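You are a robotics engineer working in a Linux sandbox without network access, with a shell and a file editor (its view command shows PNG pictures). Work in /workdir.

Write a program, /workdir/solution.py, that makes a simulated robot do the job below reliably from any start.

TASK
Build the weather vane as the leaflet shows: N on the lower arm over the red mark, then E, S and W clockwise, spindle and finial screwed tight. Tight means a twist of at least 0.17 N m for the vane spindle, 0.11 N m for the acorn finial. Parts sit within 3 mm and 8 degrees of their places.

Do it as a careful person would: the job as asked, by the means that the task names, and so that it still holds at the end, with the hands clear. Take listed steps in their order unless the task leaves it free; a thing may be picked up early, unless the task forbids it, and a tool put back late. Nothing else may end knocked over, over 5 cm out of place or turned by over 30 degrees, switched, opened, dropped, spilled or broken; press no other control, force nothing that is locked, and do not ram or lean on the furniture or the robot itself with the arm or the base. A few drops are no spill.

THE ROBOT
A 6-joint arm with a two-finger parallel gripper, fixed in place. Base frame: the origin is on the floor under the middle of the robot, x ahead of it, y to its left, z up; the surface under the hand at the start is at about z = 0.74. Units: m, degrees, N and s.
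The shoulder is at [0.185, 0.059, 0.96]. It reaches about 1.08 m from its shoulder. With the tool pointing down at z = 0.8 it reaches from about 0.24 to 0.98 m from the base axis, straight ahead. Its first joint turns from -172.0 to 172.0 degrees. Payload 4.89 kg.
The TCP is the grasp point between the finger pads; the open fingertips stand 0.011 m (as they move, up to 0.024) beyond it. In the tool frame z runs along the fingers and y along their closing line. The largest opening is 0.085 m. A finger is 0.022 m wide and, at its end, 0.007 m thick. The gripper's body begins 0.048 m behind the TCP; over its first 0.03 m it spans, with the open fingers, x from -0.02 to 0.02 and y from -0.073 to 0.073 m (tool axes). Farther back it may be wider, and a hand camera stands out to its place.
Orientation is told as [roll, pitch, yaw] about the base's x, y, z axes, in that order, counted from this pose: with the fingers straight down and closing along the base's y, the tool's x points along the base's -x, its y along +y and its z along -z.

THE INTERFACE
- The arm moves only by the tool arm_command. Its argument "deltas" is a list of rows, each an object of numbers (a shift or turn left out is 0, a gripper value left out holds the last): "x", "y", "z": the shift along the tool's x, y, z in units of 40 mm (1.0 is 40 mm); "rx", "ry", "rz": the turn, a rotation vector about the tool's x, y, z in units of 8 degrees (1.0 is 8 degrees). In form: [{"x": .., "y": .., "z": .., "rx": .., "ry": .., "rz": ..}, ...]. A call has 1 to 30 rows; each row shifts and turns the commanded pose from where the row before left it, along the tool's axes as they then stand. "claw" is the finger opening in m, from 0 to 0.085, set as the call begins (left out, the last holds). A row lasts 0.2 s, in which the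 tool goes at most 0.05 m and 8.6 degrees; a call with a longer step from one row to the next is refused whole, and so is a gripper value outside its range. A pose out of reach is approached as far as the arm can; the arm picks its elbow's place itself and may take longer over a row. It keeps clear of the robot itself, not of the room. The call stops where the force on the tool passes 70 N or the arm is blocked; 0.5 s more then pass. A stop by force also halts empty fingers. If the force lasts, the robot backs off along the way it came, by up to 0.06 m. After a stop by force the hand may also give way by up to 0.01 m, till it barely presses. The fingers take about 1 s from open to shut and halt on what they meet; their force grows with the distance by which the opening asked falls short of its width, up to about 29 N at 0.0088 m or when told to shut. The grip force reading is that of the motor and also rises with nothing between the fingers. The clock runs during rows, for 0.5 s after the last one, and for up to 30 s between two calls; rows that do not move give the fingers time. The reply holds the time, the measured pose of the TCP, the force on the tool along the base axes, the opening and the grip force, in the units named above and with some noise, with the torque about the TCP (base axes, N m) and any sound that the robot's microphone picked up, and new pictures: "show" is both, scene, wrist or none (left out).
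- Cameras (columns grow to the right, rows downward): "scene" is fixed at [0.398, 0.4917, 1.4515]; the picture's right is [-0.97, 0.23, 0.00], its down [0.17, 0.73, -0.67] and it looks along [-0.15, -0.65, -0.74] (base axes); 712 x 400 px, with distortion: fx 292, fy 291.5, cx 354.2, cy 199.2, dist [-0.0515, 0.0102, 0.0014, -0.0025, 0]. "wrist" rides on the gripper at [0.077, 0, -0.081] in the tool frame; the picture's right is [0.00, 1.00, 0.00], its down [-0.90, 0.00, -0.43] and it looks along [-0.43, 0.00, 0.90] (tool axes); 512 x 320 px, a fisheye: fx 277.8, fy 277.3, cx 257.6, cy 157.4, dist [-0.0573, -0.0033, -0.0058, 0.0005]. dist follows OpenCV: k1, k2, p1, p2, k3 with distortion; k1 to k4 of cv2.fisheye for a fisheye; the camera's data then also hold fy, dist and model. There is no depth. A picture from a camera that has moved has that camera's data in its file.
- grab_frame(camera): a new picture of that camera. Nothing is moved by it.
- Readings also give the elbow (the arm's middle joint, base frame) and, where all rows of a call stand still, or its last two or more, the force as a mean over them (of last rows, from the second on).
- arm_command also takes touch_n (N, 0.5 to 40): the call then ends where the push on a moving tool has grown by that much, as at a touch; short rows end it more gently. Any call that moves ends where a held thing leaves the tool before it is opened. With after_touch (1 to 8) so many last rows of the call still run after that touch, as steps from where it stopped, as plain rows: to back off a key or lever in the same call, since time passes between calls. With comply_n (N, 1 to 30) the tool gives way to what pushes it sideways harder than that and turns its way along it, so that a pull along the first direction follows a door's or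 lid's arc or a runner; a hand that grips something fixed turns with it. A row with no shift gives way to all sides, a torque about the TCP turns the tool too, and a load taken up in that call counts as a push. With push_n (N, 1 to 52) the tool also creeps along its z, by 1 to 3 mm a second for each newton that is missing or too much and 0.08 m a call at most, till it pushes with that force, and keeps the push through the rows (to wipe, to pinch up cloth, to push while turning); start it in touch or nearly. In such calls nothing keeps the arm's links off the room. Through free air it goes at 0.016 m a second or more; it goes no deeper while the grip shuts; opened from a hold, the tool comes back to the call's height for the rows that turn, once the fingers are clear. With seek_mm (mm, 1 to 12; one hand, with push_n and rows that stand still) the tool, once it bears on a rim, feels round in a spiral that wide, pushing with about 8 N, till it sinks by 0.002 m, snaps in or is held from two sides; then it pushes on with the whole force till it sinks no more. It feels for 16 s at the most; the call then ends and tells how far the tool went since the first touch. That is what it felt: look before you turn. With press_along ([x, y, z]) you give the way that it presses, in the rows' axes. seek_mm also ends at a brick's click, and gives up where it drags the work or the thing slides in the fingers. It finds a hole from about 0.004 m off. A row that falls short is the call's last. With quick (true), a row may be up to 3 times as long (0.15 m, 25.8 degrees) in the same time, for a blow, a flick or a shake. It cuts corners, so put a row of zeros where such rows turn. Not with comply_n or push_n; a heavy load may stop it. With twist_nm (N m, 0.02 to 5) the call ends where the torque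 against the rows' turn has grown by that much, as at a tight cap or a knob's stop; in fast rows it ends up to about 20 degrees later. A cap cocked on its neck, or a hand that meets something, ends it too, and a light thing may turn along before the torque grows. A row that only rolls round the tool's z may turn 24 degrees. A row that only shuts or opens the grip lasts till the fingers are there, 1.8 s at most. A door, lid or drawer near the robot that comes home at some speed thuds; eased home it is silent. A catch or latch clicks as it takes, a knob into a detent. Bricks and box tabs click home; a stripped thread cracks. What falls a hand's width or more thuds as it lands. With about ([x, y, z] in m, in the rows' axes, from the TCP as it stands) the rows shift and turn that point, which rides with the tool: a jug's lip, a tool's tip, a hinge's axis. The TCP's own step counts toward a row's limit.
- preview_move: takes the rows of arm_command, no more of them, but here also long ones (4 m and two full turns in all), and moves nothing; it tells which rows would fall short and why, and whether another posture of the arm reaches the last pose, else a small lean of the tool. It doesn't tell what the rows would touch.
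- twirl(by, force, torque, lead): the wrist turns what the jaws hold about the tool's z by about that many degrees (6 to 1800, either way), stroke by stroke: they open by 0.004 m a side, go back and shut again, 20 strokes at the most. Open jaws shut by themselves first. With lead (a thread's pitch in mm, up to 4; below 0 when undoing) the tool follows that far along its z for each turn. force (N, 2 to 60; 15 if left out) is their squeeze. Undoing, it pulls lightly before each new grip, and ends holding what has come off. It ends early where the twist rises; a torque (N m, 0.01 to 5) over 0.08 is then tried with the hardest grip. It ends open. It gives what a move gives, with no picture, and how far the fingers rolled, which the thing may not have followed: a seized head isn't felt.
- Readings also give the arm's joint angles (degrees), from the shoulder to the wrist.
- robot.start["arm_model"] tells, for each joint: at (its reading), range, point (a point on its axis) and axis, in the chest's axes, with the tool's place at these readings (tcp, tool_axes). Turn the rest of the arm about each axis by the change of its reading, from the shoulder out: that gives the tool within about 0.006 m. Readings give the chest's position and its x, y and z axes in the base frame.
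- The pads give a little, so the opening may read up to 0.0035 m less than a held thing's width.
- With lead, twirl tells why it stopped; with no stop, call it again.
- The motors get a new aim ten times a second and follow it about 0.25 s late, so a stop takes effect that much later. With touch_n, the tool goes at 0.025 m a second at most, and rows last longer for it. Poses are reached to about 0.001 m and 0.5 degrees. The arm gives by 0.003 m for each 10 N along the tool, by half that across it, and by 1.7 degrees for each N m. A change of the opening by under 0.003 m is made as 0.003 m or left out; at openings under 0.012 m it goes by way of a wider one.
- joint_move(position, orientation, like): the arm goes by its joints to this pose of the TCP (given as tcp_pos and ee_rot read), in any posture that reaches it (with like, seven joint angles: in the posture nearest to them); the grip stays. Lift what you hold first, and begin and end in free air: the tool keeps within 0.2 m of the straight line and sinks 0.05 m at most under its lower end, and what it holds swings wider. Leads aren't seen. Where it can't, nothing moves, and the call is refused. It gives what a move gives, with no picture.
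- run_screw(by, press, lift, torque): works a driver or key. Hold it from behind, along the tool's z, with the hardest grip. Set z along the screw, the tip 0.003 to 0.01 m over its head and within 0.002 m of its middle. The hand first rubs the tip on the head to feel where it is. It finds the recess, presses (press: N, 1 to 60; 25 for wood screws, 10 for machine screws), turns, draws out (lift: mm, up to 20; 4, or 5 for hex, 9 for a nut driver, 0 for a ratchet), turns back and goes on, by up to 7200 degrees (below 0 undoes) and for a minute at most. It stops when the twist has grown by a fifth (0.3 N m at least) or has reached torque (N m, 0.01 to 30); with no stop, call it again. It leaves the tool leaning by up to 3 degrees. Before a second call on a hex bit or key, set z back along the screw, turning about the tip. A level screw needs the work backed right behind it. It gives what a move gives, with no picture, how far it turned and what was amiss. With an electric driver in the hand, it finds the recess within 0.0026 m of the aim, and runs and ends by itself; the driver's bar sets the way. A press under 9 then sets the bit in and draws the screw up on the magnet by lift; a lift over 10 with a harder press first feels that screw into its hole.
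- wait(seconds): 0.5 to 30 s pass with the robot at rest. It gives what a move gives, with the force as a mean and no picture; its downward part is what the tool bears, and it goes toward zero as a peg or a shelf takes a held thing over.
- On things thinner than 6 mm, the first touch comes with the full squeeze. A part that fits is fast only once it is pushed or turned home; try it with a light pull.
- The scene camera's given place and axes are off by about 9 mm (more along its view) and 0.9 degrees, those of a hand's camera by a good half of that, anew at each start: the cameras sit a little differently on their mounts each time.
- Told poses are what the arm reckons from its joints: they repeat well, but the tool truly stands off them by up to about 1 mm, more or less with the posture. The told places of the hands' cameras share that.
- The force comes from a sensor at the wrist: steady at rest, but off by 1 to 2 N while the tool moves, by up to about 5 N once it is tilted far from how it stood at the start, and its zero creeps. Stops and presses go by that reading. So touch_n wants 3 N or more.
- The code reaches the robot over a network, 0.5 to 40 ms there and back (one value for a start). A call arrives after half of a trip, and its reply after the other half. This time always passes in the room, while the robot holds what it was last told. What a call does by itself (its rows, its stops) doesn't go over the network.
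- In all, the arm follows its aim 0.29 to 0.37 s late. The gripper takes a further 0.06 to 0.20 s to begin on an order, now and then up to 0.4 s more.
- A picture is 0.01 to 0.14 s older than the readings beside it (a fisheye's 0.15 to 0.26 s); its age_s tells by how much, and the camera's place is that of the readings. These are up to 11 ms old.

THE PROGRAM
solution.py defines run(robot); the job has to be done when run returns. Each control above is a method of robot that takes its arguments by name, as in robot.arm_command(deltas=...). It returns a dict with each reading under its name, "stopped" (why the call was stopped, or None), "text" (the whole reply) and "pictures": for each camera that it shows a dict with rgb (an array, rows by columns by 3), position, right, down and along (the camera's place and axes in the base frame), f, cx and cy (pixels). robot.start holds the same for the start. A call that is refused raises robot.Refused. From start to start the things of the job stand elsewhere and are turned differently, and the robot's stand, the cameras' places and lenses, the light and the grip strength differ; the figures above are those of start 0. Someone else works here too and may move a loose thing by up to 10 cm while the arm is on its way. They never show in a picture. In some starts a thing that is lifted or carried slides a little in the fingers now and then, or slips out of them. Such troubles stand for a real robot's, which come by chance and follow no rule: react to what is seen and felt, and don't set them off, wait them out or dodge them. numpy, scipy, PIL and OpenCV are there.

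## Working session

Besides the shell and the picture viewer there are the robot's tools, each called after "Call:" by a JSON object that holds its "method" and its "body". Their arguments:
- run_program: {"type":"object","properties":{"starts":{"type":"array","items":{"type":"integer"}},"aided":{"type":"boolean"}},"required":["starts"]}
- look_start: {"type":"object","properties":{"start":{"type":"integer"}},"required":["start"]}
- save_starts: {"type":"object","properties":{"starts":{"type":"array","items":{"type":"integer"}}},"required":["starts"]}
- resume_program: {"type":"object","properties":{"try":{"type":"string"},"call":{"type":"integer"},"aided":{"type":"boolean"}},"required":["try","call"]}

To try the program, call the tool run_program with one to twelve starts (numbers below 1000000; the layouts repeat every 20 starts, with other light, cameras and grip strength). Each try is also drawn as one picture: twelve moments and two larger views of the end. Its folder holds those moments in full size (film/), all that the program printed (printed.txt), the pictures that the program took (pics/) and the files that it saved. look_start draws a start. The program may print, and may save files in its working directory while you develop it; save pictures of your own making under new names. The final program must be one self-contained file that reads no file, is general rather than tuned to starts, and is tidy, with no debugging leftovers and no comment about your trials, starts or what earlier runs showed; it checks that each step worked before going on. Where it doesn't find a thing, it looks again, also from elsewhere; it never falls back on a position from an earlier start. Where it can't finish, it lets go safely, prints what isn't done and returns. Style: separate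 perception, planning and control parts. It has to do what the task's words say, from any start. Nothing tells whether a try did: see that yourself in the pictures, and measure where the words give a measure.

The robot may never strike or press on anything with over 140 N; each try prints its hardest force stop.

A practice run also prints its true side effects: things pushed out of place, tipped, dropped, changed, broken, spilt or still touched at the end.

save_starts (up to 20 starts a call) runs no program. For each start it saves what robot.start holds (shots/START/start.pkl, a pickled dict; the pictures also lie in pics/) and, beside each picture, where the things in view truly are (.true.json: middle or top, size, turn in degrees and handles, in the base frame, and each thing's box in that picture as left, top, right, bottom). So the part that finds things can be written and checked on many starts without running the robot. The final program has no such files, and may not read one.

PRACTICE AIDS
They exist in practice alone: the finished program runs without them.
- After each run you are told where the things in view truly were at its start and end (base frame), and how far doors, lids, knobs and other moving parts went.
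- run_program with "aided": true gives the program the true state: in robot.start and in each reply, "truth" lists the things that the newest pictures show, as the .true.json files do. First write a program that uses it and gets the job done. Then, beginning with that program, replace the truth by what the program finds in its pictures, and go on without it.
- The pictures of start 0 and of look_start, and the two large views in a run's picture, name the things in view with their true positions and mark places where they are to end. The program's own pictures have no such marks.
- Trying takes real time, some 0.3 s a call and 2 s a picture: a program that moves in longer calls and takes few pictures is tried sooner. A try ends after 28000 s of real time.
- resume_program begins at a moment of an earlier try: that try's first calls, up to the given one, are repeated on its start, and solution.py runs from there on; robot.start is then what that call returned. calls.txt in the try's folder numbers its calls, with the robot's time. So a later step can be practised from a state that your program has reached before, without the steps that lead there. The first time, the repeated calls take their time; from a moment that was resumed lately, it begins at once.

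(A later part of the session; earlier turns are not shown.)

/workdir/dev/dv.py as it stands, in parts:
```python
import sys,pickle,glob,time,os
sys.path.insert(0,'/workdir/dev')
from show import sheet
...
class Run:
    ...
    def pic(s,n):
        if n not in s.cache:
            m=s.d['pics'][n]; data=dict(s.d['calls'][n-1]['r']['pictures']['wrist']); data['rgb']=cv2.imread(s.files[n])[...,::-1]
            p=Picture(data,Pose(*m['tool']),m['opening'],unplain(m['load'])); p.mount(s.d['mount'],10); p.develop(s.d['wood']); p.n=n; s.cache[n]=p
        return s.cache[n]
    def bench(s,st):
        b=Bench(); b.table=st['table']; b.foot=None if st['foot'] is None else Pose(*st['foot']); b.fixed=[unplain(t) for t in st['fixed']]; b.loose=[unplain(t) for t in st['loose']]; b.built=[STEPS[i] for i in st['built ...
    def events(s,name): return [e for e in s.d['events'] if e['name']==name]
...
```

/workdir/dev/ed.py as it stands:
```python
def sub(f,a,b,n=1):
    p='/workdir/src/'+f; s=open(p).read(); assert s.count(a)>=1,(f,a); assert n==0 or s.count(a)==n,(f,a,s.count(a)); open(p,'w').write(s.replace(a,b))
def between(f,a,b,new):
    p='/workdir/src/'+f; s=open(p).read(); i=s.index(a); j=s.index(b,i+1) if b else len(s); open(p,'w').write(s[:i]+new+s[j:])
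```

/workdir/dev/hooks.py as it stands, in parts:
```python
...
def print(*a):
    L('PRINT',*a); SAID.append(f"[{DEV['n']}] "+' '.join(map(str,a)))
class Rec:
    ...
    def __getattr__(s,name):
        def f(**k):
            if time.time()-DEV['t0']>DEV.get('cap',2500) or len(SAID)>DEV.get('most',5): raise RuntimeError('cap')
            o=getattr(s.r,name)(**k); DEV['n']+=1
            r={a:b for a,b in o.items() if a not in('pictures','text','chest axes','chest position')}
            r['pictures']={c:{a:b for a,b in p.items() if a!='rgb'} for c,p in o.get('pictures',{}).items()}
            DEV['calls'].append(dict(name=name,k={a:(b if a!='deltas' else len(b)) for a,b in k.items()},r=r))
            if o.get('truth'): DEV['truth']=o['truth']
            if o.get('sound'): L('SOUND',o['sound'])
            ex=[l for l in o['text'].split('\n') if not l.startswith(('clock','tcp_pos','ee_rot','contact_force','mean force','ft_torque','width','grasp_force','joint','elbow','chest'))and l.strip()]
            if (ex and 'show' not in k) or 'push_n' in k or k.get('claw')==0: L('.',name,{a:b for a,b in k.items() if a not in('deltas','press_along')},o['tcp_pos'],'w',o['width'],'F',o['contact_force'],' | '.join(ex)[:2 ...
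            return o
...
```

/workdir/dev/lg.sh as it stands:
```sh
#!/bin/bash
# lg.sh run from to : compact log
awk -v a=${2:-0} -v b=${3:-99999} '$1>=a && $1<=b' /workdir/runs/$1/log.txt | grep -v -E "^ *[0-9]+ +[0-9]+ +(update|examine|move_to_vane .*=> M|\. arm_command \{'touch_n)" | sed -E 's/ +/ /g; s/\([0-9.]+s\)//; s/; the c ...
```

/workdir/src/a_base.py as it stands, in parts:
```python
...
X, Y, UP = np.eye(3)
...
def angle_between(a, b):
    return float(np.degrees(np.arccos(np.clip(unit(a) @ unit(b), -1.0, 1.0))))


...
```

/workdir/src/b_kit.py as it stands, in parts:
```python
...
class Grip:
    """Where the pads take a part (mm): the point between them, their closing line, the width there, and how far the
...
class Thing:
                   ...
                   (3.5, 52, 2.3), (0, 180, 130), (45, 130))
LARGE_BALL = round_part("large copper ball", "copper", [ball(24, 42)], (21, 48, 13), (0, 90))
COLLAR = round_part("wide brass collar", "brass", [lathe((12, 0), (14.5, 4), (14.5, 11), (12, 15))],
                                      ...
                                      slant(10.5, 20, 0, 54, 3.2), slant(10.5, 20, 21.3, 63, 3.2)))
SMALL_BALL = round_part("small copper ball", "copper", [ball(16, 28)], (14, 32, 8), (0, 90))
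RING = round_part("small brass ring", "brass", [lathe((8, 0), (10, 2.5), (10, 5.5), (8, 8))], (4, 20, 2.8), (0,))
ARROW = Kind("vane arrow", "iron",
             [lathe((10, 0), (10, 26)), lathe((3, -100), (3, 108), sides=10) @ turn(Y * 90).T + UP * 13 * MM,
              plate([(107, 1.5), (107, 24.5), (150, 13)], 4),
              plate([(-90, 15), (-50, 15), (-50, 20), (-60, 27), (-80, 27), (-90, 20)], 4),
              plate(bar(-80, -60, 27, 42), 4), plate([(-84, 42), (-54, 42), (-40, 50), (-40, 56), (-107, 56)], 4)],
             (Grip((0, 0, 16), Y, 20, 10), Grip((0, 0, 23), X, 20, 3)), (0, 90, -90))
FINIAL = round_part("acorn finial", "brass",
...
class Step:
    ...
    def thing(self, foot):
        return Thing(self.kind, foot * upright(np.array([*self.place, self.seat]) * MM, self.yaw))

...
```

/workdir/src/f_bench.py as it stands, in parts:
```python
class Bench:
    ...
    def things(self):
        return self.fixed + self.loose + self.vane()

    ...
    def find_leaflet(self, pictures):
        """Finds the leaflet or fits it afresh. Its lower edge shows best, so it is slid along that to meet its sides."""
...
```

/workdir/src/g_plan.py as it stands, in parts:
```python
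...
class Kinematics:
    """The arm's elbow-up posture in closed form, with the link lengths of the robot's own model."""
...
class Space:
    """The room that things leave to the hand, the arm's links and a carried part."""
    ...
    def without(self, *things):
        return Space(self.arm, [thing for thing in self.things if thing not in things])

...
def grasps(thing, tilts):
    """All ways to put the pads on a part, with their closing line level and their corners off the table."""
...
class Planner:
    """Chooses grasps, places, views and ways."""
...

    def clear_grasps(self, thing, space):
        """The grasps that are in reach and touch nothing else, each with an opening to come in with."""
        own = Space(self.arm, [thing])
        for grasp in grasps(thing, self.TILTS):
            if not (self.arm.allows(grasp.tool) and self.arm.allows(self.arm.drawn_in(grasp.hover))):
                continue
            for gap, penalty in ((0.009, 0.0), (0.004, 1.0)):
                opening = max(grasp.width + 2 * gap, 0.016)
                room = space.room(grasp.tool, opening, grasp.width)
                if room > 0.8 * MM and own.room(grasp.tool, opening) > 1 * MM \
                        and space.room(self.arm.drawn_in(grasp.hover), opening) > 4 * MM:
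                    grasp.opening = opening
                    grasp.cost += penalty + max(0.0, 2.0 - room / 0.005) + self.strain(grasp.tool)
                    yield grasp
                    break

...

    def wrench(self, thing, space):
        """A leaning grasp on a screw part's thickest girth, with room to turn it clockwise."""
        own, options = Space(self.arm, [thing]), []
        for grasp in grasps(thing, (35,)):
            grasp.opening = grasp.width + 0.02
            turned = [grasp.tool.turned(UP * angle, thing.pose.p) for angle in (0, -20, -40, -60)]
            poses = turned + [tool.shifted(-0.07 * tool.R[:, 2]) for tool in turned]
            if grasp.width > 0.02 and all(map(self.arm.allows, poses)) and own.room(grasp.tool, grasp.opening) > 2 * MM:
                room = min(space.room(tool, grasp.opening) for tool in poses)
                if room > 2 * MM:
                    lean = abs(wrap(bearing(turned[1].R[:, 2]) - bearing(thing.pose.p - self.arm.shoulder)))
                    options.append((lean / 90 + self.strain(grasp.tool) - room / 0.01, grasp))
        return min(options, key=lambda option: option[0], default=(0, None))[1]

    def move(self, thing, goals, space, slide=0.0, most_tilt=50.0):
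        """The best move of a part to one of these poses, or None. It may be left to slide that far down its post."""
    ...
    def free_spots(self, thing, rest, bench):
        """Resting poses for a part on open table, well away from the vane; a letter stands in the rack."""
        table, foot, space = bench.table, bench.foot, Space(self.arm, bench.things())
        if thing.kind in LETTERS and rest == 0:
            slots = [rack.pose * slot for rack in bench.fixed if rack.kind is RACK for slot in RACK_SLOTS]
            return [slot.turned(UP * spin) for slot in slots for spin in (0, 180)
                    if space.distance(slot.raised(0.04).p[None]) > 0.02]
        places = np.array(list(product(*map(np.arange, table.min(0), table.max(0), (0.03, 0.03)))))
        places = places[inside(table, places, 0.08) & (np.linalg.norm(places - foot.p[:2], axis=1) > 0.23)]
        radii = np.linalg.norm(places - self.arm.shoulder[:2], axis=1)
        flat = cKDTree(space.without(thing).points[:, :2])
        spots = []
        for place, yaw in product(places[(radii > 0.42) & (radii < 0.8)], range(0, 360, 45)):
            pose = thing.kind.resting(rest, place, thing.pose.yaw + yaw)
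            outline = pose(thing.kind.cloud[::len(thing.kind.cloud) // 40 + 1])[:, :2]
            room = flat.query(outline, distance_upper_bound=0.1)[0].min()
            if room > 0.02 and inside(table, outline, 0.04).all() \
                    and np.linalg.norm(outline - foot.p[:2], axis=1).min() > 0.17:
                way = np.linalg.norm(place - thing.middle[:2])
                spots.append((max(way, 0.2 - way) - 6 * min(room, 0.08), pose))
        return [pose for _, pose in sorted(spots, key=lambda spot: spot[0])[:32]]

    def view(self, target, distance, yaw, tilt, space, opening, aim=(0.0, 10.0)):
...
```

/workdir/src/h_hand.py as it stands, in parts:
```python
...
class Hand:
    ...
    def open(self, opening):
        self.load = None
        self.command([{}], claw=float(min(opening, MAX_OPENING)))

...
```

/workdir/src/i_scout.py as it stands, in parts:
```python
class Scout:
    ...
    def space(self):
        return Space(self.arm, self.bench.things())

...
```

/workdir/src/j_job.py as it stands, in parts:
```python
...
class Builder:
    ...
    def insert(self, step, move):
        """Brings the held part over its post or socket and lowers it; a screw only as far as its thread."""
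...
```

```bash
cd /workdir; export OMP_NUM_THREADS=1; cat > /tmp/e1.py <<'E'
import sys; sys.path.insert(0,'/workdir/dev')
from ed import *
sub('b_kit.py','''             (Grip((0, 0, 16), Y, 20, 10), Grip((0, 0, 23), X, 20, 3)), (0, 90, -90))''',
'''             (Grip((0, 0, 16), Y, 20, 10), Grip((0, 0, 23), X, 20, 3), Grip((-24, 0, 13), UP, 6, 7),
              Grip((24, 0, 13), UP, 6, 7)), (0, 90, -90))''')
sub('b_kit.py','(21, 48, 13)','(21, 48, 17)')
sub('b_kit.py','(14, 32, 8)','(14, 32, 11)')
sub('g_plan.py','''    def clear_grasps(self, thing, space):''','''    def clear_grasps(self, thing, space, tilts=TILTS):''')
sub('g_plan.py','''        for grasp in grasps(thing, self.TILTS):''','''        for grasp in grasps(thing, tilts):''')
sub('g_plan.py','''    def wrench(self''','''    def easy_to_right(self, thing, space):
        """Whether the hand can lean over a lying part far enough to stand it up."""
        return any(angle_between(grasp.tool.R[:, 2], -thing.pose.R[:, 2]) < 50
                   for grasp in self.clear_grasps(thing, space, (45, -45)))

    def wrench(self''')
sub('g_plan.py','''        return [pose for _, pose in sorted(spots, key=lambda spot: spot[0])[:32]]
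''','''        poses = [pose for _, pose in sorted(spots, key=lambda spot: spot[0])[:32]]
        if 60 < abs(rest) < 100:
            return [pose for pose in poses if self.easy_to_right(Thing(thing.kind, pose), others)] or poses
        return poses
''')
sub('g_plan.py','''        flat = cKDTree(space.without(thing).points[:, :2])
        spots = []''','''        others, spots = space.without(thing), []
        flat = cKDTree(others.points[:, :2])''')
E
python /tmp/e1.py; cat > /tmp/l3.py <<'E'
exec(open('/workdir/dev/dv.py').read())
r=Run('019_start8'); ev=r.events('update')[0]
P=[r.pic(n) for n in ev['args'][0]]
e=r.events('set_aside')[-1]
b=r.bench(e['state']); b.find_leaflet(P)
pl=Planner(Kinematics(r.d['start']))
for k in range(2):
  t=[t for t in b.loose if t.kind is ARROW][0]; sp=Space(pl.arm,b.things())
  for rest in dict.fromkeys((0,t.rest)):
    t0=time.time(); S=pl.free_spots(t,rest,b); m=pl.move(t,S,sp,0.0); print('  ',rest,len(S),m and (m.grasp.cost,m.grasp.width,m.grasp.tool.p,angle_between(m.grasp.tool.R[:,2],-UP),m.goal.p,m.goal.yaw),time.time()-t0)
    if m: b.loose.remove(t); b.loose.append(Thing(ARROW,m.goal)); break
E
python /tmp/l3.py; sed -i "s/DEV.get('cap',2500)/DEV.get('cap',4200)/; s/DEV.get('most',5)/DEV.get('most',7)/" dev/hooks.py; ./build.sh hooks; dev/lg.sh 019_start0 0 9999 | grep -A14 "tighten" | head -40; grep -h "TIGHT WAY" runs/019*/log.txt | head; grep -h "seen_on_vane" runs/019_start{0,10}/log.txt | sed -E 's/ +/ /g; s/\[pic.*\] =>/=>/' | cut -c1-170
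```

```text
   0 32 None 0.3517732620239258
   -90 19 (np.float64(9.222730039905727), 0.006, array([ 0.64, -0.6 ,  0.77]), 0.00011459665254114654, array([ 0.41, -0.68,  0.75]), -31.792182594814452) 0.9614343643188477
   0 32 (np.float64(9.198606013077004), 0.02, array([ 0.43, -0.65,  0.77]), 45.00000000011461, array([ 0.37, -0.71,  0.74]), -121.79218259481445) 0.37743186950683594
1989 solution.py
 333 1123 tighten spindle
 335 1131 feel P[465.5, -248.3, 889.7]y160.6l145 5 => True P[465.8, -247.8, 889.7]y160.7l145[-0.5, -0.5, 1.8] 
 336 1133 twist [0.475, -0.252, 0.74] => 0.0326 P[465.7, -247.8, 889.7]y160.7l145[-0.7, 0.0, 1.7] 
 337 1134 twist [0.475, -0.252, 0.74] => 0.0556 P[465.7, -247.8, 889.7]y160.7l145[-0.3, -0.5, 2.0] 
 338 1135 twist [0.475, -0.252, 0.74] => 0.04238 P[465.7, -247.8, 889.7]y160.7l145[-0.4, -0.1, 1.7] 
 339 1136 twist [0.475, -0.252, 0.74] => 0.04418 P[465.7, -247.8, 889.7]y160.7l145[-0.4, -0.3, 2.3] 
 340 1138 . {'claw': 0.0} [0.4656, -0.248, 0.8898] w 0.0239 F [-0.2, -0.4, 1.7] 
 341 1139 twist [0.475, -0.252, 0.74] => 0.2024 P[465.7, -247.4, 889.8]y156.7l145[0.1, 0.8, 1.5] 
 342 1140 twist [0.475, -0.252, 0.74] => 0.2264 P[465.9, -246.6, 889.9]y152.1l145[-0.4, -0.5, 2.1] 
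 343 1141 twist [0.475, -0.252, 0.74] => 0.1885 P[466.6, -246.3, 889.7]y147.9l145[-2.1, 0.3, 2.2] 
 344 1142 twist [0.475, -0.252, 0.74] => 0.2469 P[466.7, -245.4, 889.9]y143.6l145[-1.0, -0.1, 1.9] 
 345 1143 twist [0.475, -0.252, 0.74] => 0.2484 P[466.9, -244.8, 889.8]y139.4l145[-3.9, 1.0, 1.9] 
 346 1144 twist [0.475, -0.252, 0.74] => 0.3074 P[467.6, -244.5, 889.6]y135.1l145[-3.5, -0.4, 2.0] 
 347 1145 twist [0.475, -0.252, 0.74] => 0.3214 P[468.1, -244.1, 889.6]y130.9l145[-3.8, -0.5, 2.0] 
 348 1146 twist [0.475, -0.252, 0.74] => 0.2672 P[468.8, -243.6, 889.7]y126.6l145[-1.8, -0.5, 2.0] 
 111 418 seen_on_vane iron skirt => iron skirt@[476, -251, 23]y-139l0<err[-0.2, -1.3, -0.3] y43 l0> V(v1.00 c0.02 s0.39) (0.1s)
 148 519 seen_on_vane large copper ball => large copper ball@[475, -252, 55]y-139l0<err[-0.4, -0.6, -0.3] y-92 l0> V(v1.00 c0.77 s0.72) (0.1s)
 170 573 seen_on_vane wide brass collar => wide brass collar@[474, -251, 84]y-139l0<err[0.1, -0.4, 0.1] y-171 l0> V(v1.00 c0.57 s0.54) (0.1s)
 243 742 seen_on_vane compass arm => compass arm@[475, -252, 101]y-139l0<err[0.3, -1.1, -0.6] y41 l0> V(v1.00 c0.78 s0.88) (0.1s)
 268 798 seen_on_vane compass arm => compass arm@[475, -251, 109]y-49l0<err[-0.4, 0.0, -0.7] y131 l0> V(v0.97 c0.71 s0.90) (0.1s)
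 308 902 seen_on_vane iron washer => iron washer@[473, -252, 113]y-139l0<err[-0.5, -0.6, 1.1] y67 l0> V(v1.00 c0.23 s0.26) (0.0s)
 333 1123 seen_on_vane spindle => spindle@[476, -250, 171]y-141l0<err[0.5, 1.4, 1.7] y-106 l0> V(v1.00 c0.49 s0.21) (0.0s)
 377 1212 seen_on_vane letter N => letter N@[394, -319, 128]y-138l0<err[-0.7, -0.5, 0.5] y-139 l0> V(v1.00 c0.75 s0.86) (0.1s)
 400 1259 seen_on_vane letter S => letter S@[554, -184, 128]y-139l0<err[0.0, -0.6, 0.3] y-139 l0> V(v1.00 c0.79 s0.84) (0.1s)
 425 1313 seen_on_vane letter E => letter E@[406, -171, 137]y-49l0<err[-0.7, -0.9, 0.8] y-50 l0> V(v1.00 c0.70 s0.77) (0.1s)
 449 1367 seen_on_vane letter W => letter W@[542, -332, 136]y-49l0<err[-0.3, -0.5, 0.3] y-49 l0> V(v1.00 c0.74 s0.88) (0.1s)
 470 1424 seen_on_vane small copper ball => small copper ball@[474, -251, 160]y-140l0<err[-0.6, -0.1, -0.3] y-73 l0> V(v1.00 c0.79 s0.86) (0.1s)
 101 336 seen_on_vane iron skirt => None V(v1.00 c0.01 s0.19) (0.1s)
 105 348 seen_on_vane iron skirt => iron skirt@[513, -406, 23]y52l0<err[0.0, -0.1, 0.2] y-68 l0> V(v1.00 c0.01 s0.27) (0.1s)
 141 439 seen_on_vane large copper ball => large copper ball@[513, -406, 55]y52l0<err[0.8, -1.1, 0.2] y36 l0> V(v1.00 c0.82 s0.83) (0.1s)
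 161 491 seen_on_vane wide brass collar => wide brass collar@[513, -406, 84]y52l0<err[0.7, 0.1, 0.5] y-155 l0> V(v1.00 c0.55 s0.59) (0.1s)
 200 588 seen_on_vane compass arm => compass arm@[513, -406, 102]y52l0<err[1.3, -0.9, 0.0] y52 l0> V(v1.00 c0.79 s0.88) (0.1s)
 223 640 seen_on_vane compass arm => compass arm@[513, -406, 110]y142l0<err[1.2, -0.9, 0.1] y142 l0> V(v1.00 c0.73 s0.88) (0.1s)
 245 692 seen_on_vane iron washer => iron washer@[512, -405, 115]y52l0<err[0.1, 0.0, 2.7] y-72 l0> V(v1.00 c0.20 s0.24) (0.0s)
 268 931 seen_on_vane spindle => spindle@[513, -406, 168]y52l0<err[1.1, 0.1, -0.8] y-109 l0> V(v1.00 c0.49 s0.17) (0.0s)
 310 1009 seen_on_vane letter N => letter N@[578, -323, 129]y52l0<err[0.5, -0.5, 0.7] y52 l0> V(v1.00 c0.79 s0.86) (0.1s)
 340 1078 seen_on_vane letter S => letter S@[448, -488, 129]y51l0<err[0.7, 0.2, 0.5] y52 l0> V(v1.00 c0.82 s0.83) (0.1s)
 365 1139 seen_on_vane letter E => letter E@[596, -471, 137]y143l0<err[1.0, 0.4, 0.5] y142 l0> V(v1.00 c0.71 s0.77) (0.1s)
 394 1199 seen_on_vane letter W => letter W@[430, -342, 137]y142l0<err[1.1, 0.3, 0.6] y142 l0> V(v1.00 c0.80 s0.86) (0.1s)
 424 1270 seen_on_vane small copper ball => small copper ball@[513, -406, 160]y53l0<err[1.4, -0.4, 0.0] y-85 l0> V(v1.00 c0.82 s0.87) (0.1s)
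```

Call:
{"method": "run_program", "body": {"starts": [1,3,6,7,8,9,11], "aided": true}}

```text
start 1: the program ran to its end; ended at 1557 s after 567 calls; force stops 0; side effects: none; picture: runs/020_start1/film.png
truly, at the start (base frame, m): vane foot middle [0.632, -0.376, 0.803], turned 86.0 degrees; iron skirt middle [0.462, -0.219, 0.751], turned 154.0 degrees; large copper ball middle [0.399, -0.431, 0.761], turned -54.0 degrees; wide brass collar middle [0.464, -0.402, 0.748], turned -119.0 degrees; compass arm middle [0.77, -0.145, 0.75], turned 56.0 degrees; compass arm middle [0.894, -0.224, 0.761], turned -125.0 degrees; iron washer middle [0.331, -0.401, 0.744], turned -145.0 degrees; small copper ball middle [0.261, -0.536, 0.754], turned -14.0 degrees; small brass ring middle [0.47, -0.468, 0.744], turned -16.0 degrees; vane arrow middle [0.378, -0.668, 0.771], turned 30.0 degrees; small brass ring middle [0.202, -0.578, 0.744], turned 52.0 degrees; east letter middle [0.737, -0.059, 0.78], turned -145.0 degrees; north letter middle [0.679, -0.099, 0.78], turned -145.0 degrees; west letter middle [0.621, -0.139, 0.78], turned -145.0 degrees; south letter middle [0.564, -0.179, 0.78], turned -145.0 degrees; vane spindle middle [0.225, -0.482, 0.794], turned -123.0 degrees
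truly, at the end (base frame, m): vane foot middle [0.632, -0.376, 0.803], turned 86.0 degrees; iron skirt middle [0.631, -0.376, 0.763], turned 150.0 degrees; large copper ball middle [0.632, -0.376, 0.795], turned -42.0 degrees; compass arm middle [0.632, -0.376, 0.842], turned -93.0 degrees; compass arm middle [0.632, -0.376, 0.85], turned 177.0 degrees; iron washer middle [0.631, -0.376, 0.852], turned -115.0 degrees; small copper ball middle [0.632, -0.375, 0.9], turned 8.0 degrees; small brass ring middle [0.631, -0.376, 0.918], turned -7.0 degrees; vane arrow middle [0.633, -0.355, 0.95], turned 87.0 degrees; small brass ring middle [0.631, -0.376, 0.95], turned 76.0 degrees; east letter middle [0.736, -0.382, 0.876], turned 177.0 degrees; north letter middle [0.638, -0.271, 0.868], turned 87.0 degrees; west letter middle [0.527, -0.369, 0.876], turned 177.0 degrees; south letter middle [0.625, -0.481, 0.868], turned 87.0 degrees; vane spindle middle [0.632, -0.376, 0.909], turned -98.0 degrees; acorn finial middle [0.632, -0.376, 0.975], turned 46.0 degrees
built 16 calls 567 pics 160 1857s; [171] The compass arm: the compass arm cannot be reached. / [183] The compass arm: the compass arm cannot be reached. / [195] The compass arm: the compass arm cannot be reached. / [238] The iron washer: the iron washer left the fingers. / [566] The weather vane is built.

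start 3: the program ran to its end; ended at 1617 s after 603 calls; force stops 0; side effects: none; picture: runs/020_start3/film.png
truly, at the start (base frame, m): vane foot middle [0.666, -0.38, 0.803], turned -46.0 degrees; iron skirt middle [0.517, -0.23, 0.751], turned -21.0 degrees; large copper ball middle [0.351, -0.54, 0.761], turned 103.0 degrees; wide brass collar middle [0.244, -0.649, 0.748], turned 169.0 degrees; compass arm middle [0.811, -0.144, 0.75], turned 21.0 degrees; compass arm middle [0.887, -0.239, 0.76], turned 60.0 degrees; iron washer middle [0.442, -0.422, 0.744], turned 50.0 degrees; small copper ball middle [0.444, -0.339, 0.754], turned -49.0 degrees; small brass ring middle [0.473, -0.287, 0.744], turned -54.0 degrees; vane arrow middle [0.466, -0.688, 0.768], turned -51.0 degrees; small brass ring middle [0.619, -0.514, 0.744], turned -110.0 degrees; east letter middle [0.765, -0.03, 0.78], turned -148.0 degrees; north letter middle [0.706, -0.067, 0.78], turned -148.0 degrees; west letter middle [0.647, -0.104, 0.78], turned -148.0 degrees; south letter middle [0.587, -0.142, 0.78], turned -148.0 degrees; vane spindle middle [0.33, -0.672, 0.794], turned -133.0 degrees
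truly, at the end (base frame, m): vane foot middle [0.665, -0.38, 0.803], turned -46.0 degrees; iron skirt middle [0.665, -0.381, 0.763], turned -20.0 degrees; large copper ball middle [0.666, -0.38, 0.795], turned 132.0 degrees; compass arm middle [0.665, -0.38, 0.85], turned 44.0 degrees; compass arm middle [0.665, -0.38, 0.842], turned -47.0 degrees; iron washer middle [0.665, -0.381, 0.852], turned 62.0 degrees; small copper ball middle [0.665, -0.38, 0.9], turned -41.0 degrees; small brass ring middle [0.665, -0.38, 0.95], turned -57.0 degrees; vane arrow middle [0.679, -0.397, 0.95], turned -50.0 degrees; small brass ring middle [0.665, -0.381, 0.918], turned 105.0 degrees; east letter middle [0.589, -0.453, 0.876], turned 44.0 degrees; north letter middle [0.737, -0.456, 0.868], turned -46.0 degrees; west letter middle [0.741, -0.308, 0.876], turned 44.0 degrees; south letter middle [0.593, -0.304, 0.868], turned -46.0 degrees; vane spindle middle [0.665, -0.38, 0.909], turned -118.0 degrees; acorn finial middle [0.665, -0.38, 0.975], turned 27.0 degrees
cap
built 16 calls 603 pics 172 1842s; [381] The small brass ring: the fingers shut to 0 mm, not to 20 mm. / [476] The acorn finial: the acorn finial is no longer where it was. / [531] The vane arrow: a pose was out of reach. / [546] The vane arrow: a pose was out of reach. / [561] The vane arrow: a pose was out of reach. / [575] The vane arrow: a pose was out of reach. / [589] The vane arrow: a pose was out of reach. / [603] The vane

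start 6: the program ran to its end; ended at 1506 s after 549 calls; force stops 0; side effects: none; picture: runs/020_start6/film.png
truly, at the start (base frame, m): vane foot middle [0.595, -0.295, 0.803], turned -135.0 degrees; iron skirt middle [0.285, -0.443, 0.751], turned 7.0 degrees; large copper ball middle [0.384, -0.62, 0.761], turned 50.0 degrees; wide brass collar middle [0.656, -0.372, 0.748], turned -46.0 degrees; compass arm middle [0.782, -0.163, 0.757], turned -162.0 degrees; compass arm middle [0.958, -0.184, 0.75], turned -122.0 degrees; iron washer middle [0.253, -0.368, 0.744], turned 49.0 degrees; small copper ball middle [0.457, -0.259, 0.754], turned 101.0 degrees; small brass ring middle [0.421, -0.343, 0.744], turned -23.0 degrees; vane arrow middle [0.482, -0.466, 0.768], turned -45.0 degrees; small brass ring middle [0.598, -0.515, 0.744], turned -99.0 degrees; east letter middle [0.788, 0.026, 0.78], turned -135.0 degrees; north letter middle [0.739, -0.024, 0.78], turned -135.0 degrees; west letter middle [0.689, -0.073, 0.78], turned -135.0 degrees; south letter middle [0.639, -0.122, 0.78], turned -135.0 degrees; vane spindle middle [0.222, -0.572, 0.794], turned -145.0 degrees
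truly, at the end (base frame, m): vane foot middle [0.597, -0.293, 0.803], turned -133.0 degrees; iron skirt middle [0.596, -0.293, 0.763], turned 54.0 degrees; large copper ball middle [0.597, -0.294, 0.795], turned 79.0 degrees; compass arm middle [0.596, -0.293, 0.842], turned -134.0 degrees; compass arm middle [0.597, -0.293, 0.85], turned 136.0 degrees; iron washer middle [0.597, -0.293, 0.852], turned 79.0 degrees; small copper ball middle [0.596, -0.293, 0.9], turned 45.0 degrees; small brass ring middle [0.597, -0.293, 0.918], turned 23.0 degrees; vane arrow middle [0.582, -0.309, 0.95], turned -133.0 degrees; small brass ring middle [0.597, -0.293, 0.95], turned -22.0 degrees; east letter middle [0.522, -0.22, 0.876], turned -44.0 degrees; north letter middle [0.524, -0.369, 0.868], turned -133.0 degrees; west letter middle [0.672, -0.367, 0.876], turned -43.0 degrees; south letter middle [0.669, -0.217, 0.868], turned -135.0 degrees; vane spindle middle [0.597, -0.293, 0.909], turned -123.0 degrees; acorn finial middle [0.597, -0.293, 0.975], turned 95.0 degrees
built 16 calls 549 pics 149 1875s; [80] The iron skirt: the iron skirt is no longer where it was. / [279] The spindle: it is not tight yet. / [548] The weather vane is built.

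start 7: the program ran to its end; ended at 969 s after 388 calls; force stops 0; side effects: none; picture: runs/020_start7/film.png
truly, at the start (base frame, m): vane foot middle [0.605, -0.5, 0.803], turned 139.0 degrees; iron skirt middle [0.647, -0.338, 0.751], turned -173.0 degrees; large copper ball middle [0.246, -0.727, 0.761], turned 47.0 degrees; wide brass collar middle [0.55, -0.306, 0.748], turned -116.0 degrees; compass arm middle [0.915, -0.13, 0.757], turned -128.0 degrees; compass arm middle [0.909, -0.276, 0.762], turned -132.0 degrees; iron washer middle [0.648, -0.209, 0.744], turned 128.0 degrees; small copper ball middle [0.491, -0.344, 0.754], turned -4.0 degrees; small brass ring middle [0.312, -0.697, 0.744], turned 123.0 degrees; vane arrow middle [0.459, -0.632, 0.768], turned 96.0 degrees; small brass ring middle [0.713, -0.433, 0.744], turned -33.0 degrees; east letter middle [0.762, -0.002, 0.78], turned -137.0 degrees; north letter middle [0.711, -0.05, 0.78], turned -137.0 degrees; west letter middle [0.661, -0.098, 0.78], turned -137.0 degrees; south letter middle [0.61, -0.146, 0.78], turned -137.0 degrees; vane spindle middle [0.272, -0.568, 0.794], turned -152.0 degrees
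truly, at the end (base frame, m): vane foot middle [0.605, -0.501, 0.803], turned 139.0 degrees; iron skirt middle [0.605, -0.5, 0.763], turned 179.0 degrees; large copper ball middle [0.605, -0.501, 0.795], turned 88.0 degrees; compass arm middle [0.605, -0.501, 0.85], turned 48.0 degrees; compass arm middle [0.605, -0.501, 0.842], turned 138.0 degrees; iron washer middle [0.606, -0.5, 0.852], turned 100.0 degrees; small copper ball middle [0.491, -0.344, 0.754], turned -4.0 degrees; small brass ring middle [0.312, -0.697, 0.744], turned 123.0 degrees; vane arrow middle [0.459, -0.632, 0.768], turned 96.0 degrees; small brass ring middle [0.681, -0.279, 0.744], turned -34.0 degrees; east letter middle [0.762, -0.002, 0.78], turned -137.0 degrees; north letter middle [0.33, -0.414, 0.743], turned -146.0 degrees; west letter middle [0.661, -0.098, 0.78], turned -137.0 degrees; south letter middle [0.61, -0.146, 0.78], turned -137.0 degrees; vane spindle middle [0.605, -0.501, 0.909], turned -140.0 degrees; acorn finial middle [0.197, -0.608, 0.752], turned -121.0 degrees
cap
built 7 calls 388 pics 123 1096s; [304] The letter N: it fell off the vane. / [316] The letter N: the letter N cannot be reached. / [328] The letter N: the letter N cannot be reached. / [340] The letter N: the letter N cannot be reached. / [352] The letter N: the letter N cannot be reached. / [364] The letter N: the letter N cannot be reached. / [376] The letter N: the letter N cannot be reached. / [388] The letter N: the letter N

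start 8: the program ran to its end; ended at 1574 s after 575 calls; force stops 0; side effects: none; picture: runs/020_start8/film.png
truly, at the start (base frame, m): vane foot middle [0.59, -0.409, 0.803], turned 108.0 degrees; iron skirt middle [0.356, -0.512, 0.751], turned -136.0 degrees; large copper ball middle [0.403, -0.784, 0.761], turned 57.0 degrees; wide brass collar middle [0.469, -0.333, 0.748], turned -25.0 degrees; compass arm middle [0.834, -0.144, 0.75], turned -149.0 degrees; compass arm middle [0.789, 0.058, 0.75], turned -140.0 degrees; iron washer middle [0.672, -0.303, 0.744], turned -60.0 degrees; small copper ball middle [0.273, -0.702, 0.754], turned 73.0 degrees; small brass ring middle [0.657, -0.554, 0.744], turned 66.0 degrees; vane arrow middle [0.658, -0.608, 0.749], turned -122.0 degrees; small brass ring middle [0.494, -0.556, 0.744], turned 70.0 degrees; east letter middle [0.82, -0.038, 0.78], turned -140.0 degrees; north letter middle [0.766, -0.084, 0.78], turned -140.0 degrees; west letter middle [0.713, -0.129, 0.78], turned -140.0 degrees; south letter middle [0.659, -0.174, 0.78], turned -140.0 degrees; vane spindle middle [0.435, -0.537, 0.794], turned -123.0 degrees
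truly, at the end (base frame, m): vane foot middle [0.59, -0.409, 0.803], turned 107.0 degrees; iron skirt middle [0.59, -0.409, 0.763], turned -98.0 degrees; large copper ball middle [0.591, -0.409, 0.795], turned 92.0 degrees; compass arm middle [0.59, -0.409, 0.842], turned 106.0 degrees; compass arm middle [0.59, -0.409, 0.85], turned -165.0 degrees; iron washer middle [0.59, -0.409, 0.852], turned -60.0 degrees; small copper ball middle [0.589, -0.409, 0.9], turned 104.0 degrees; small brass ring middle [0.59, -0.409, 0.95], turned 55.0 degrees; vane arrow middle [0.584, -0.389, 0.95], turned 107.0 degrees; small brass ring middle [0.59, -0.409, 0.918], turned 72.0 degrees; east letter middle [0.691, -0.381, 0.876], turned -165.0 degrees; north letter middle [0.562, -0.307, 0.868], turned 107.0 degrees; west letter middle [0.489, -0.437, 0.876], turned -163.0 degrees; south letter middle [0.619, -0.51, 0.868], turned 107.0 degrees; vane spindle middle [0.59, -0.409, 0.909], turned -127.0 degrees; acorn finial middle [0.59, -0.409, 0.975], turned -113.0 degrees
built 16 calls 575 pics 155 1861s; [76] The iron skirt: the fingers shut to 0 mm, not to 52 mm. / [329] The spindle: it is not tight yet. / [574] The weather vane is built.

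start 9: the program ran to its end; ended at 1489 s after 537 calls; force stops 0; side effects: none; picture: runs/020_start9/film.png
truly, at the start (base frame, m): vane foot middle [0.537, -0.492, 0.803], turned 136.0 degrees; iron skirt middle [0.603, -0.307, 0.751], turned 152.0 degrees; large copper ball middle [0.439, -0.381, 0.761], turned 118.0 degrees; wide brass collar middle [0.262, -0.799, 0.748], turned -52.0 degrees; compass arm middle [0.822, -0.229, 0.75], turned -127.0 degrees; compass arm middle [0.951, -0.388, 0.752], turned 167.0 degrees; iron washer middle [0.37, -0.557, 0.744], turned 175.0 degrees; small copper ball middle [0.581, -0.613, 0.754], turned 73.0 degrees; small brass ring middle [0.405, -0.759, 0.744], turned 152.0 degrees; vane arrow middle [0.424, -0.757, 0.768], turned 134.0 degrees; small brass ring middle [0.699, -0.407, 0.744], turned 141.0 degrees; east letter middle [0.804, -0.089, 0.78], turned -136.0 degrees; north letter middle [0.754, -0.138, 0.78], turned -136.0 degrees; west letter middle [0.704, -0.187, 0.78], turned -136.0 degrees; south letter middle [0.654, -0.236, 0.78], turned -136.0 degrees; vane spindle middle [0.369, -0.828, 0.794], turned -128.0 degrees
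truly, at the end (base frame, m): vane foot middle [0.535, -0.491, 0.803], turned 136.0 degrees; iron skirt middle [0.535, -0.491, 0.763], turned 91.0 degrees; large copper ball middle [0.535, -0.491, 0.795], turned 119.0 degrees; compass arm middle [0.535, -0.491, 0.842], turned 135.0 degrees; compass arm middle [0.535, -0.491, 0.85], turned 45.0 degrees; iron washer middle [0.534, -0.491, 0.852], turned -171.0 degrees; small copper ball middle [0.535, -0.49, 0.9], turned 50.0 degrees; small brass ring middle [0.535, -0.491, 0.95], turned 167.0 degrees; vane arrow middle [0.52, -0.476, 0.95], turned 136.0 degrees; small brass ring middle [0.535, -0.491, 0.918], turned 99.0 degrees; east letter middle [0.609, -0.417, 0.876], turned -137.0 degrees; north letter middle [0.586, -0.182, 0.743], turned -117.0 degrees; west letter middle [0.46, -0.565, 0.876], turned -135.0 degrees; south letter middle [0.609, -0.565, 0.868], turned 136.0 degrees; vane spindle middle [0.535, -0.491, 0.909], turned -135.0 degrees; acorn finial middle [0.535, -0.491, 0.975], turned 40.0 degrees
built 16 calls 537 pics 145 1821s; [536] The weather vane is built.

start 11: the program ran to its end; ended at 1585 s after 612 calls; force stops 0; side effects: none; picture: runs/020_start11/film.png
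truly, at the start (base frame, m): vane foot middle [0.498, -0.357, 0.803], turned 22.0 degrees; iron skirt middle [0.327, -0.424, 0.751], turned -154.0 degrees; large copper ball middle [0.168, -0.464, 0.761], turned -6.0 degrees; wide brass collar middle [0.296, -0.348, 0.748], turned 51.0 degrees; compass arm middle [0.678, -0.124, 0.76], turned 46.0 degrees; compass arm middle [0.695, -0.239, 0.762], turned -121.0 degrees; iron washer middle [0.426, -0.467, 0.744], turned -149.0 degrees; small copper ball middle [0.312, -0.257, 0.754], turned 60.0 degrees; small brass ring middle [0.285, -0.519, 0.744], turned -67.0 degrees; vane arrow middle [0.025, -0.633, 0.768], turned 128.0 degrees; small brass ring middle [0.194, -0.402, 0.744], turned 26.0 degrees; east letter middle [0.518, -0.039, 0.78], turned -130.0 degrees; north letter middle [0.473, -0.092, 0.78], turned -130.0 degrees; west letter middle [0.427, -0.146, 0.78], turned -130.0 degrees; south letter middle [0.382, -0.199, 0.78], turned -130.0 degrees; vane spindle middle [0.243, -0.684, 0.794], turned -154.0 degrees
truly, at the end (base frame, m): vane foot middle [0.496, -0.357, 0.803], turned 22.0 degrees; iron skirt middle [0.496, -0.357, 0.763], turned -131.0 degrees; large copper ball middle [0.496, -0.358, 0.795], turned 30.0 degrees; compass arm middle [0.497, -0.357, 0.85], turned -70.0 degrees; compass arm middle [0.496, -0.358, 0.842], turned 20.0 degrees; iron washer middle [0.496, -0.358, 0.852], turned 67.0 degrees; small copper ball middle [0.496, -0.357, 0.9], turned 82.0 degrees; small brass ring middle [0.497, -0.358, 0.918], turned -45.0 degrees; vane arrow middle [0.516, -0.35, 0.95], turned 22.0 degrees; small brass ring middle [0.496, -0.358, 0.95], turned 107.0 degrees; east letter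 middle [0.532, -0.456, 0.876], turned 111.0 degrees; north letter middle [0.594, -0.321, 0.868], turned 21.0 degrees; west letter middle [0.461, -0.259, 0.876], turned 112.0 degrees; south letter middle [0.398, -0.394, 0.868], turned 22.0 degrees; vane spindle middle [0.496, -0.357, 0.909], turned -153.0 degrees; acorn finial middle [0.496, -0.357, 0.975], turned -121.0 degrees
built 16 calls 612 pics 154 1846s; [267] The spindle: it is not tight yet. / [300] The spindle: it is not tight yet. / [337] The spindle: it is not tight yet. / [611] The weather vane is built.
```

```bash
cd /workdir; grep -n "complete letter N" runs/020_start9/log.txt; dev/lg.sh 020_start9 270 340 220 | grep -A22 "complete letter N"; echo ------; dev/lg.sh 020_start7 265 318 220 | grep -A40 "complete letter N"
```

```text
183: 275    782 complete letter N
 275 782 complete letter N
 279 790 found letter N@[755, -139, 40]y-136l0<err[0.9, -0.6, -0.4] y-136 l0>
 279 790 pick letter N@[755, -139, 40]y-136l0<err[0.9, -0.6, -0.4] y-136 l0> G(P[754.9, -138.6, 808.2]y-135.6l180 w6/24 c0.2)
 281 794 last_look letter N@[755, -139, 40]y-136l0<err[0.9, -0.6, -0.4] y-136 l0> pic281 => P[1.5, 9.6, -0.0]y-0.7l0 
 283 798 feel P[754.7, -137.7, 808.2]y-136.2l180 5 => True P[754.8, -137.5, 807.8]y-136.2l180[-0.5, -2.1, 0.4] 
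 284 800 . {'claw': 0.0} [0.7548, -0.1377, 0.8078] w 0.0055 F [-0.2, -1.3, 0.2] 
 285 802 insert letter N M(G(P[754.9, -138.6, 808.2]y-135.6l180 w6/24 c0.2) -> P[459.7, -418.2, 836.6]y135.4l0 s0)
 287 808 track_foot [pic287] => True [foot@[536, -493, 62]y136l0<err[0.9, -1.8, -0.9] y136 l0>] 
 289 811 feel P[461.3, -419.7, 895.2]y135.4l180 4 => False P[461.3, -419.7, 911.0]y135.3l180[-0.8, -1.4, 0.9] 
 290 817 . {'push_n': 6, 'seek_mm': 4} [0.462, -0.4168, 0.8961] w 0.0055 F [-0.1, -0.3, 0.8] the tool went since the first touch: [0.0007, 0.0029, -0.0148] | it sank and bears again, or is held from two sides
 293 825 . {'claw': 0.085} [0.4977, -0.4054, 1.0136] w 0.0853 F [-0.1, -1.8, 0.2] heard: thud, thud
 296 829 track_foot [pic294 pic296] => True [foot@[534, -493, 62]y135l0<err[-0.5, -1.7, -0.9] y136 l0>] 
 296 829 seen_on_vane letter N [pic294 pic296] => None V(v1.00 c0.00 s0.04) 
 300 834 track_foot [pic298 pic300] => True [foot@[536, -493, 62]y135l0<err[0.6, -1.9, -0.9] y136 l0>] 
 300 834 seen_on_vane letter N [pic298 pic300] => None V(v1.00 c0.00 s0.06) 
 300 834 look_around [0.536, -0.493, 0.74]
 306 845 complete letter S
 310 853 found letter S@[655, -237, 39]y-135l0<err[1.0, -0.9, -0.5] y-136 l0>
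 310 853 pick letter S@[655, -237, 39]y-135l0<err[1.0, -0.9, -0.5] y-136 l0> G(P[656.4, -235.4, 807.9]y-134.8l170 w6/24 c1.2)
 312 857 last_look letter S@[655, -237, 39]y-135l0<err[1.0, -0.9, -0.5] y-136 l0> pic312 => P[3.1, 10.1, -0.0]y-0.9l0 
 314 862 feel P[656.0, -235.0, 807.9]y-135.7l170 5 => True P[655.7, -235.6, 807.9]y-135.8l170[-0.6, -1.5, -0.3] 
 318 865 . {'claw': 0.0} [0.6558, -0.2355, 0.8079] w 0.006 F [-0.6, -1.0, 0.2] 
 319 868 insert letter S M(G(P[656.4, -235.4, 807.9]y-134.8l170 w6/24 c1.2) -> P[610.4, -566.6, 836.6]y135.4l0 s0)
------
 269 727 complete letter N
 273 735 found letter N@[712, -50, 40]y-137l0<err[0.8, -0.5, 0.1] y-137 l0>
 273 735 pick letter N@[712, -50, 40]y-137l0<err[0.8, -0.5, 0.1] y-137 l0> G(P[711.8, -50.5, 808.7]y-136.7l180 w6/24 c0.2)
 275 739 last_look letter N@[712, -50, 40]y-137l0<err[0.8, -0.5, 0.1] y-137 l0> pic275 => P[-0.3, -0.8, 0.0]y0.1l0 
 277 744 feel P[711.5, -50.6, 808.7]y-136.6l180 5 => True P[711.3, -51.2, 809.4]y-136.7l180[0.6, -0.2, 0.0] 
 282 749 . {'claw': 0.0} [0.7115, -0.051, 0.8095] w 0.0055 F [0.3, 0.4, -0.6] 
 283 751 insert letter N M(G(P[711.8, -50.5, 808.7]y-136.7l180 w6/24 c0.2) -> P[525.3, -432.6, 836.9]y138.8l0 s0)
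 285 757 track_foot [pic285] => True [foot@[605, -502, 62]y139l0<err[0.2, -1.0, -0.6] y139 l0>] 
 287 760 feel P[526.3, -432.5, 895.5]y138.4l180 4 => False P[526.5, -432.0, 910.9]y138.4l180[-0.3, 0.1, -0.6] 
 288 763 . {'push_n': 6, 'seek_mm': 4} [0.5261, -0.4316, 0.8972] w 0.0055 F [0.5, 0.5, 1.2] the tool went since the first touch: [-0.0001, -0.0002, -0.0123] | it sank and bears again, or is held from two sides
 291 771 . {'claw': 0.085} [0.563, -0.418, 1.0138] w 0.0853 F [-1.0, -0.2, -0.6] heard: thud
 294 775 track_foot [pic292 pic294] => True [foot@[604, -502, 62]y138l0<err[-0.9, -1.2, -0.6] y139 l0>] 
 294 775 seen_on_vane letter N [pic292 pic294] => None V(v1.00 c-0.00 s0.07) 
 298 781 track_foot [pic296 pic298] => True [foot@[605, -502, 62]y139l0<err[0.1, -1.3, -0.6] y139 l0>] 
 298 781 seen_on_vane letter N [pic296 pic298] => None V(v1.00 c0.00 s0.06) 
 298 781 look_around [0.605, -0.502, 0.74]
 304 792 found letter N@[328, -415, 3]y-147l90<err[-1.7, -1.1, 0.0] y-146 l90>
 304 792 PRINT The letter N: it fell off the vane.
 304 792 recover letter N
 306 795 look_around [0.609, -0.502, 1.006]
 312 807 complete letter N
 316 817 found letter N@[330, -415, 3]y-146l90<err[-0.2, -0.9, 0.0] y-146 l90>
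 316 817 move_to_vane letter N@[330, -415, 3]y-146l90<err[-0.2, -0.9, 0.0] y-146 l90> letter N => None 
 316 817 set_aside letter N@[330, -415, 3]y-146l90<err[-0.2, -0.9, 0.0] y-146 l90>
 316 817 PRINT The letter N: the letter N cannot be reached.
 316 817 recover letter N
 318 820 look_around [0.334, -0.416, 0.875]
```

```bash
cd /workdir; dev/lg.sh 020_start1 150 262 200 | cut -c1-200 | head -90
```

```text
 151 341 track_foot [pic151] => True [foot@[631, -377, 62]y86l0<err[-0.6, -0.7, -0.8] y86 l0>] 
 157 347 feel P[630.9, -377.1, 855.5]y85.6l180 4 => False P[631.3, -377.2, 891.1]y85.6l180[0.0, -0.1, -2.4] 
 158 353 . {'push_n': 6, 'seek_mm': 4} [0.6304, -0.3744, 0.8731] w 0.0219 F [0.0, 0.1, -1.7] the tool went since the first touch: [-0.0008, 0.0026, -0.018] | it sank and bears again, or is held from t
 159 354 feel P[630.4, -374.4, 855.5]y85.6l180 4 => False P[630.5, -374.4, 873.1]y85.6l180[0.4, 0.0, -2.0] 
 160 358 . {'push_n': 6, 'seek_mm': 4} [0.6318, -0.3731, 0.8577] w 0.0219 F [0.1, 0.3, -1.9] the tool went since the first touch: [0.0011, 0.0015, -0.0154] | it sank and bears again, or is held from t
 161 359 feel P[631.8, -373.1, 855.5]y85.7l180 4 => False P[631.8, -373.1, 857.7]y85.7l180[0.7, 0.2, -2.1] 
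 167 370 track_foot [pic165 pic167] => True [foot@[632, -376, 62]y86l0<err[-0.2, -0.5, -0.8] y86 l0>] 
 167 370 seen_on_vane compass arm [pic165 pic167] => compass arm@[632, -376, 101]y86l0<err[-0.4, -0.4, -1.0] y-94 l0> V(v1.00 c0.79 s0.89) 
 167 370 complete compass arm
 167 370 clear_the_way compass arm
 171 379 found compass arm@[893, -225, 21]y55l6<err[-0.8, -0.7, -0.4] y-125 l6>
 171 379 move_to_vane compass arm@[893, -225, 21]y55l6<err[-0.8, -0.7, -0.4] y-125 l6> compass arm => None 
 171 379 set_aside compass arm@[893, -225, 21]y55l6<err[-0.8, -0.7, -0.4] y-125 l6>
 171 379 PRINT The compass arm: the compass arm cannot be reached.
 171 379 recover compass arm
 173 382 look_around [0.898, -0.221, 0.894]
 179 394 complete compass arm
 179 394 clear_the_way compass arm
 183 404 found compass arm@[893, -225, 21]y-125l6<err[-0.9, -0.7, 0.2] y-125 l6>
 183 404 move_to_vane compass arm@[893, -225, 21]y-125l6<err[-0.9, -0.7, 0.2] y-125 l6> compass arm => None 
 183 404 set_aside compass arm@[893, -225, 21]y-125l6<err[-0.9, -0.7, 0.2] y-125 l6>
 183 404 PRINT The compass arm: the compass arm cannot be reached.
 183 404 recover compass arm
 185 408 look_around [0.898, -0.221, 0.894]
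 191 420 complete compass arm
 191 420 clear_the_way compass arm
 195 430 found compass arm@[893, -225, 21]y-125l6<err[-0.7, -0.5, -0.4] y-125 l6>
 195 430 move_to_vane compass arm@[893, -225, 21]y-125l6<err[-0.7, -0.5, -0.4] y-125 l6> compass arm => None 
 195 430 set_aside compass arm@[893, -225, 21]y-125l6<err[-0.7, -0.5, -0.4] y-125 l6>
 195 430 PRINT The compass arm: the compass arm cannot be reached.
 195 430 recover compass arm
 197 433 look_around [0.898, -0.222, 0.895]
 203 446 complete compass arm
 203 446 clear_the_way compass arm
 207 455 found compass arm@[893, -225, 22]y-125l6<err[-0.9, -0.5, 0.8] y-125 l6>
 207 455 pick compass arm@[893, -225, 22]y-125l6<err[-0.9, -0.5, 0.8] y-125 l6> G(P[892.6, -224.9, 777.1]y-124.9l180 w22/40 c2.1)
 209 458 last_look compass arm@[893, -225, 22]y-125l6<err[-0.9, -0.5, 0.8] y-125 l6> pic209 => P[-0.7, -0.6, -0.0]y-0.0l0 
 211 462 feel P[891.9, -225.7, 777.1]y-124.9l180 5 => True P[891.8, -226.1, 777.4]y-124.9l180[0.1, 0.0, 0.5] 
 212 464 . {'claw': 0.0} [0.8918, -0.2261, 0.7775] w 0.0219 F [0.0, 0.0, 0.7] 
 213 466 insert compass arm M(G(P[892.6, -224.9, 777.1]y-124.9l180 w22/40 c2.1) -> P[631.8, -376.5, 839.7]y175.8l0 s3)
 215 472 track_foot [pic215] => True [foot@[632, -376, 62]y86l0<err[-0.4, -0.4, -0.8] y86 l0>] 
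 217 475 feel P[629.7, -376.5, 866.3]y175.7l174 4 => False P[629.8, -376.4, 891.2]y175.7l174[-0.3, 0.2, -1.9] 
 218 479 . {'push_n': 6, 'seek_mm': 4} [0.6288, -0.3764, 0.8734] w 0.0219 F [-0.4, 0.6, -1.9] the tool went since the first touch: [-0.001, 0.0, -0.018] | it sank and bears again, or is held from two 
 219 481 feel P[628.8, -376.4, 866.3]y175.8l175 4 => False P[628.9, -376.5, 873.4]y175.8l175[-0.3, 0.7, -2.0] 
 220 485 . {'push_n': 6, 'seek_mm': 4} [0.6272, -0.3749, 0.8657] w 0.0219 F [0.0, 0.3, -1.2] the tool went since the first touch: [-0.0016, 0.0014, -0.0075] | it sank and bears again, or is held from 
 221 486 feel P[627.2, -374.9, 866.3]y175.8l174 4 => True P[627.3, -375.0, 865.7]y175.8l174[-0.1, 0.5, -1.7] 
 227 497 track_foot [pic225 pic227] => True [foot@[631, -377, 62]y86l0<err[-0.7, -1.4, -0.8] y86 l0>] 
 227 497 seen_on_vane compass arm [pic225 pic227] => compass arm@[632, -377, 109]y176l0<err[-0.2, -1.4, -0.8] y176 l0> V(v1.00 c0.73 s0.81) 
 227 497 complete iron washer
 231 506 found iron washer@[331, -402, 4]y-1l0<err[-0.3, -0.9, 0.0] y-145 l0>
 231 506 pick iron washer@[331, -402, 4]y-1l0<err[-0.3, -0.9, 0.0] y-145 l0> G(P[330.7, -401.9, 764.6]y104.0l180 w31/49 c0.0)
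 233 510 last_look iron washer@[331, -402, 4]y-1l0<err[-0.3, -0.9, 0.0] y-145 l0> pic233 => P[0.1, 0.0, 0.0]y-0.0l0 
 235 515 feel P[330.7, -401.9, 764.6]y104.0l180 5 => True P[330.5, -401.9, 764.6]y103.9l180[0.1, -0.4, 0.7] 
 236 516 . {'claw': 0.0} [0.3306, -0.4022, 0.7647] w 0.032 F [0.0, 0.2, 0.3] 
 237 518 insert iron washer M(G(P[330.7, -401.9, 764.6]y104.0l180 w31/49 c0.0) -> P[631.3, -377.4, 847.7]y25.7l0 s0)
 238 522 . {} [0.5069, -0.4074, 0.9123] w 0.0 F [0.2, 0.1, 0.1] heard: thud | the held thing left the tool
 238 522 PRINT The iron washer: the iron washer left the fingers.
 238 522 recover iron washer
 240 524 look_around [0.507, -0.407, 0.912]
 246 535 found iron washer@[462, -414, 4]y2l0<err[-1.3, -0.6, 0.0] y-155 l0>
 246 535 complete iron washer
 250 545 found iron washer@[462, -413, 4]y1l0<err[-0.9, -0.3, 0.0] y-155 l0>
 250 545 pick iron washer@[462, -413, 4]y1l0<err[-0.9, -0.3, 0.0] y-155 l0> G(P[462.1, -413.3, 764.6]y91.3l180 w31/49 c0.2)
 252 551 last_look iron washer@[462, -413, 4]y1l0<err[-0.9, -0.3, 0.0] y-155 l0> pic252 => P[0.5, 0.2, 0.0]y-0.0l0 
 254 555 feel P[462.5, -413.1, 764.6]y91.3l180 5 => True P[462.5, -412.5, 764.8]y91.4l180[0.0, -0.3, 0.5] 
 259 560 . {'claw': 0.0} [0.4623, -0.4133, 0.7641] w 0.032 F [-0.1, -0.5, 0.2] 
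 260 562 insert iron washer M(G(P[462.1, -413.3, 764.6]y91.3l180 w31/49 c0.2) -> P[631.3, -377.4, 847.7]y40.7l0 s0)
 262 566 track_foot [pic262] => True [foot@[631, -376, 62]y86l0<err[-0.8, -0.3, -0.8] y86 l0>] 
```

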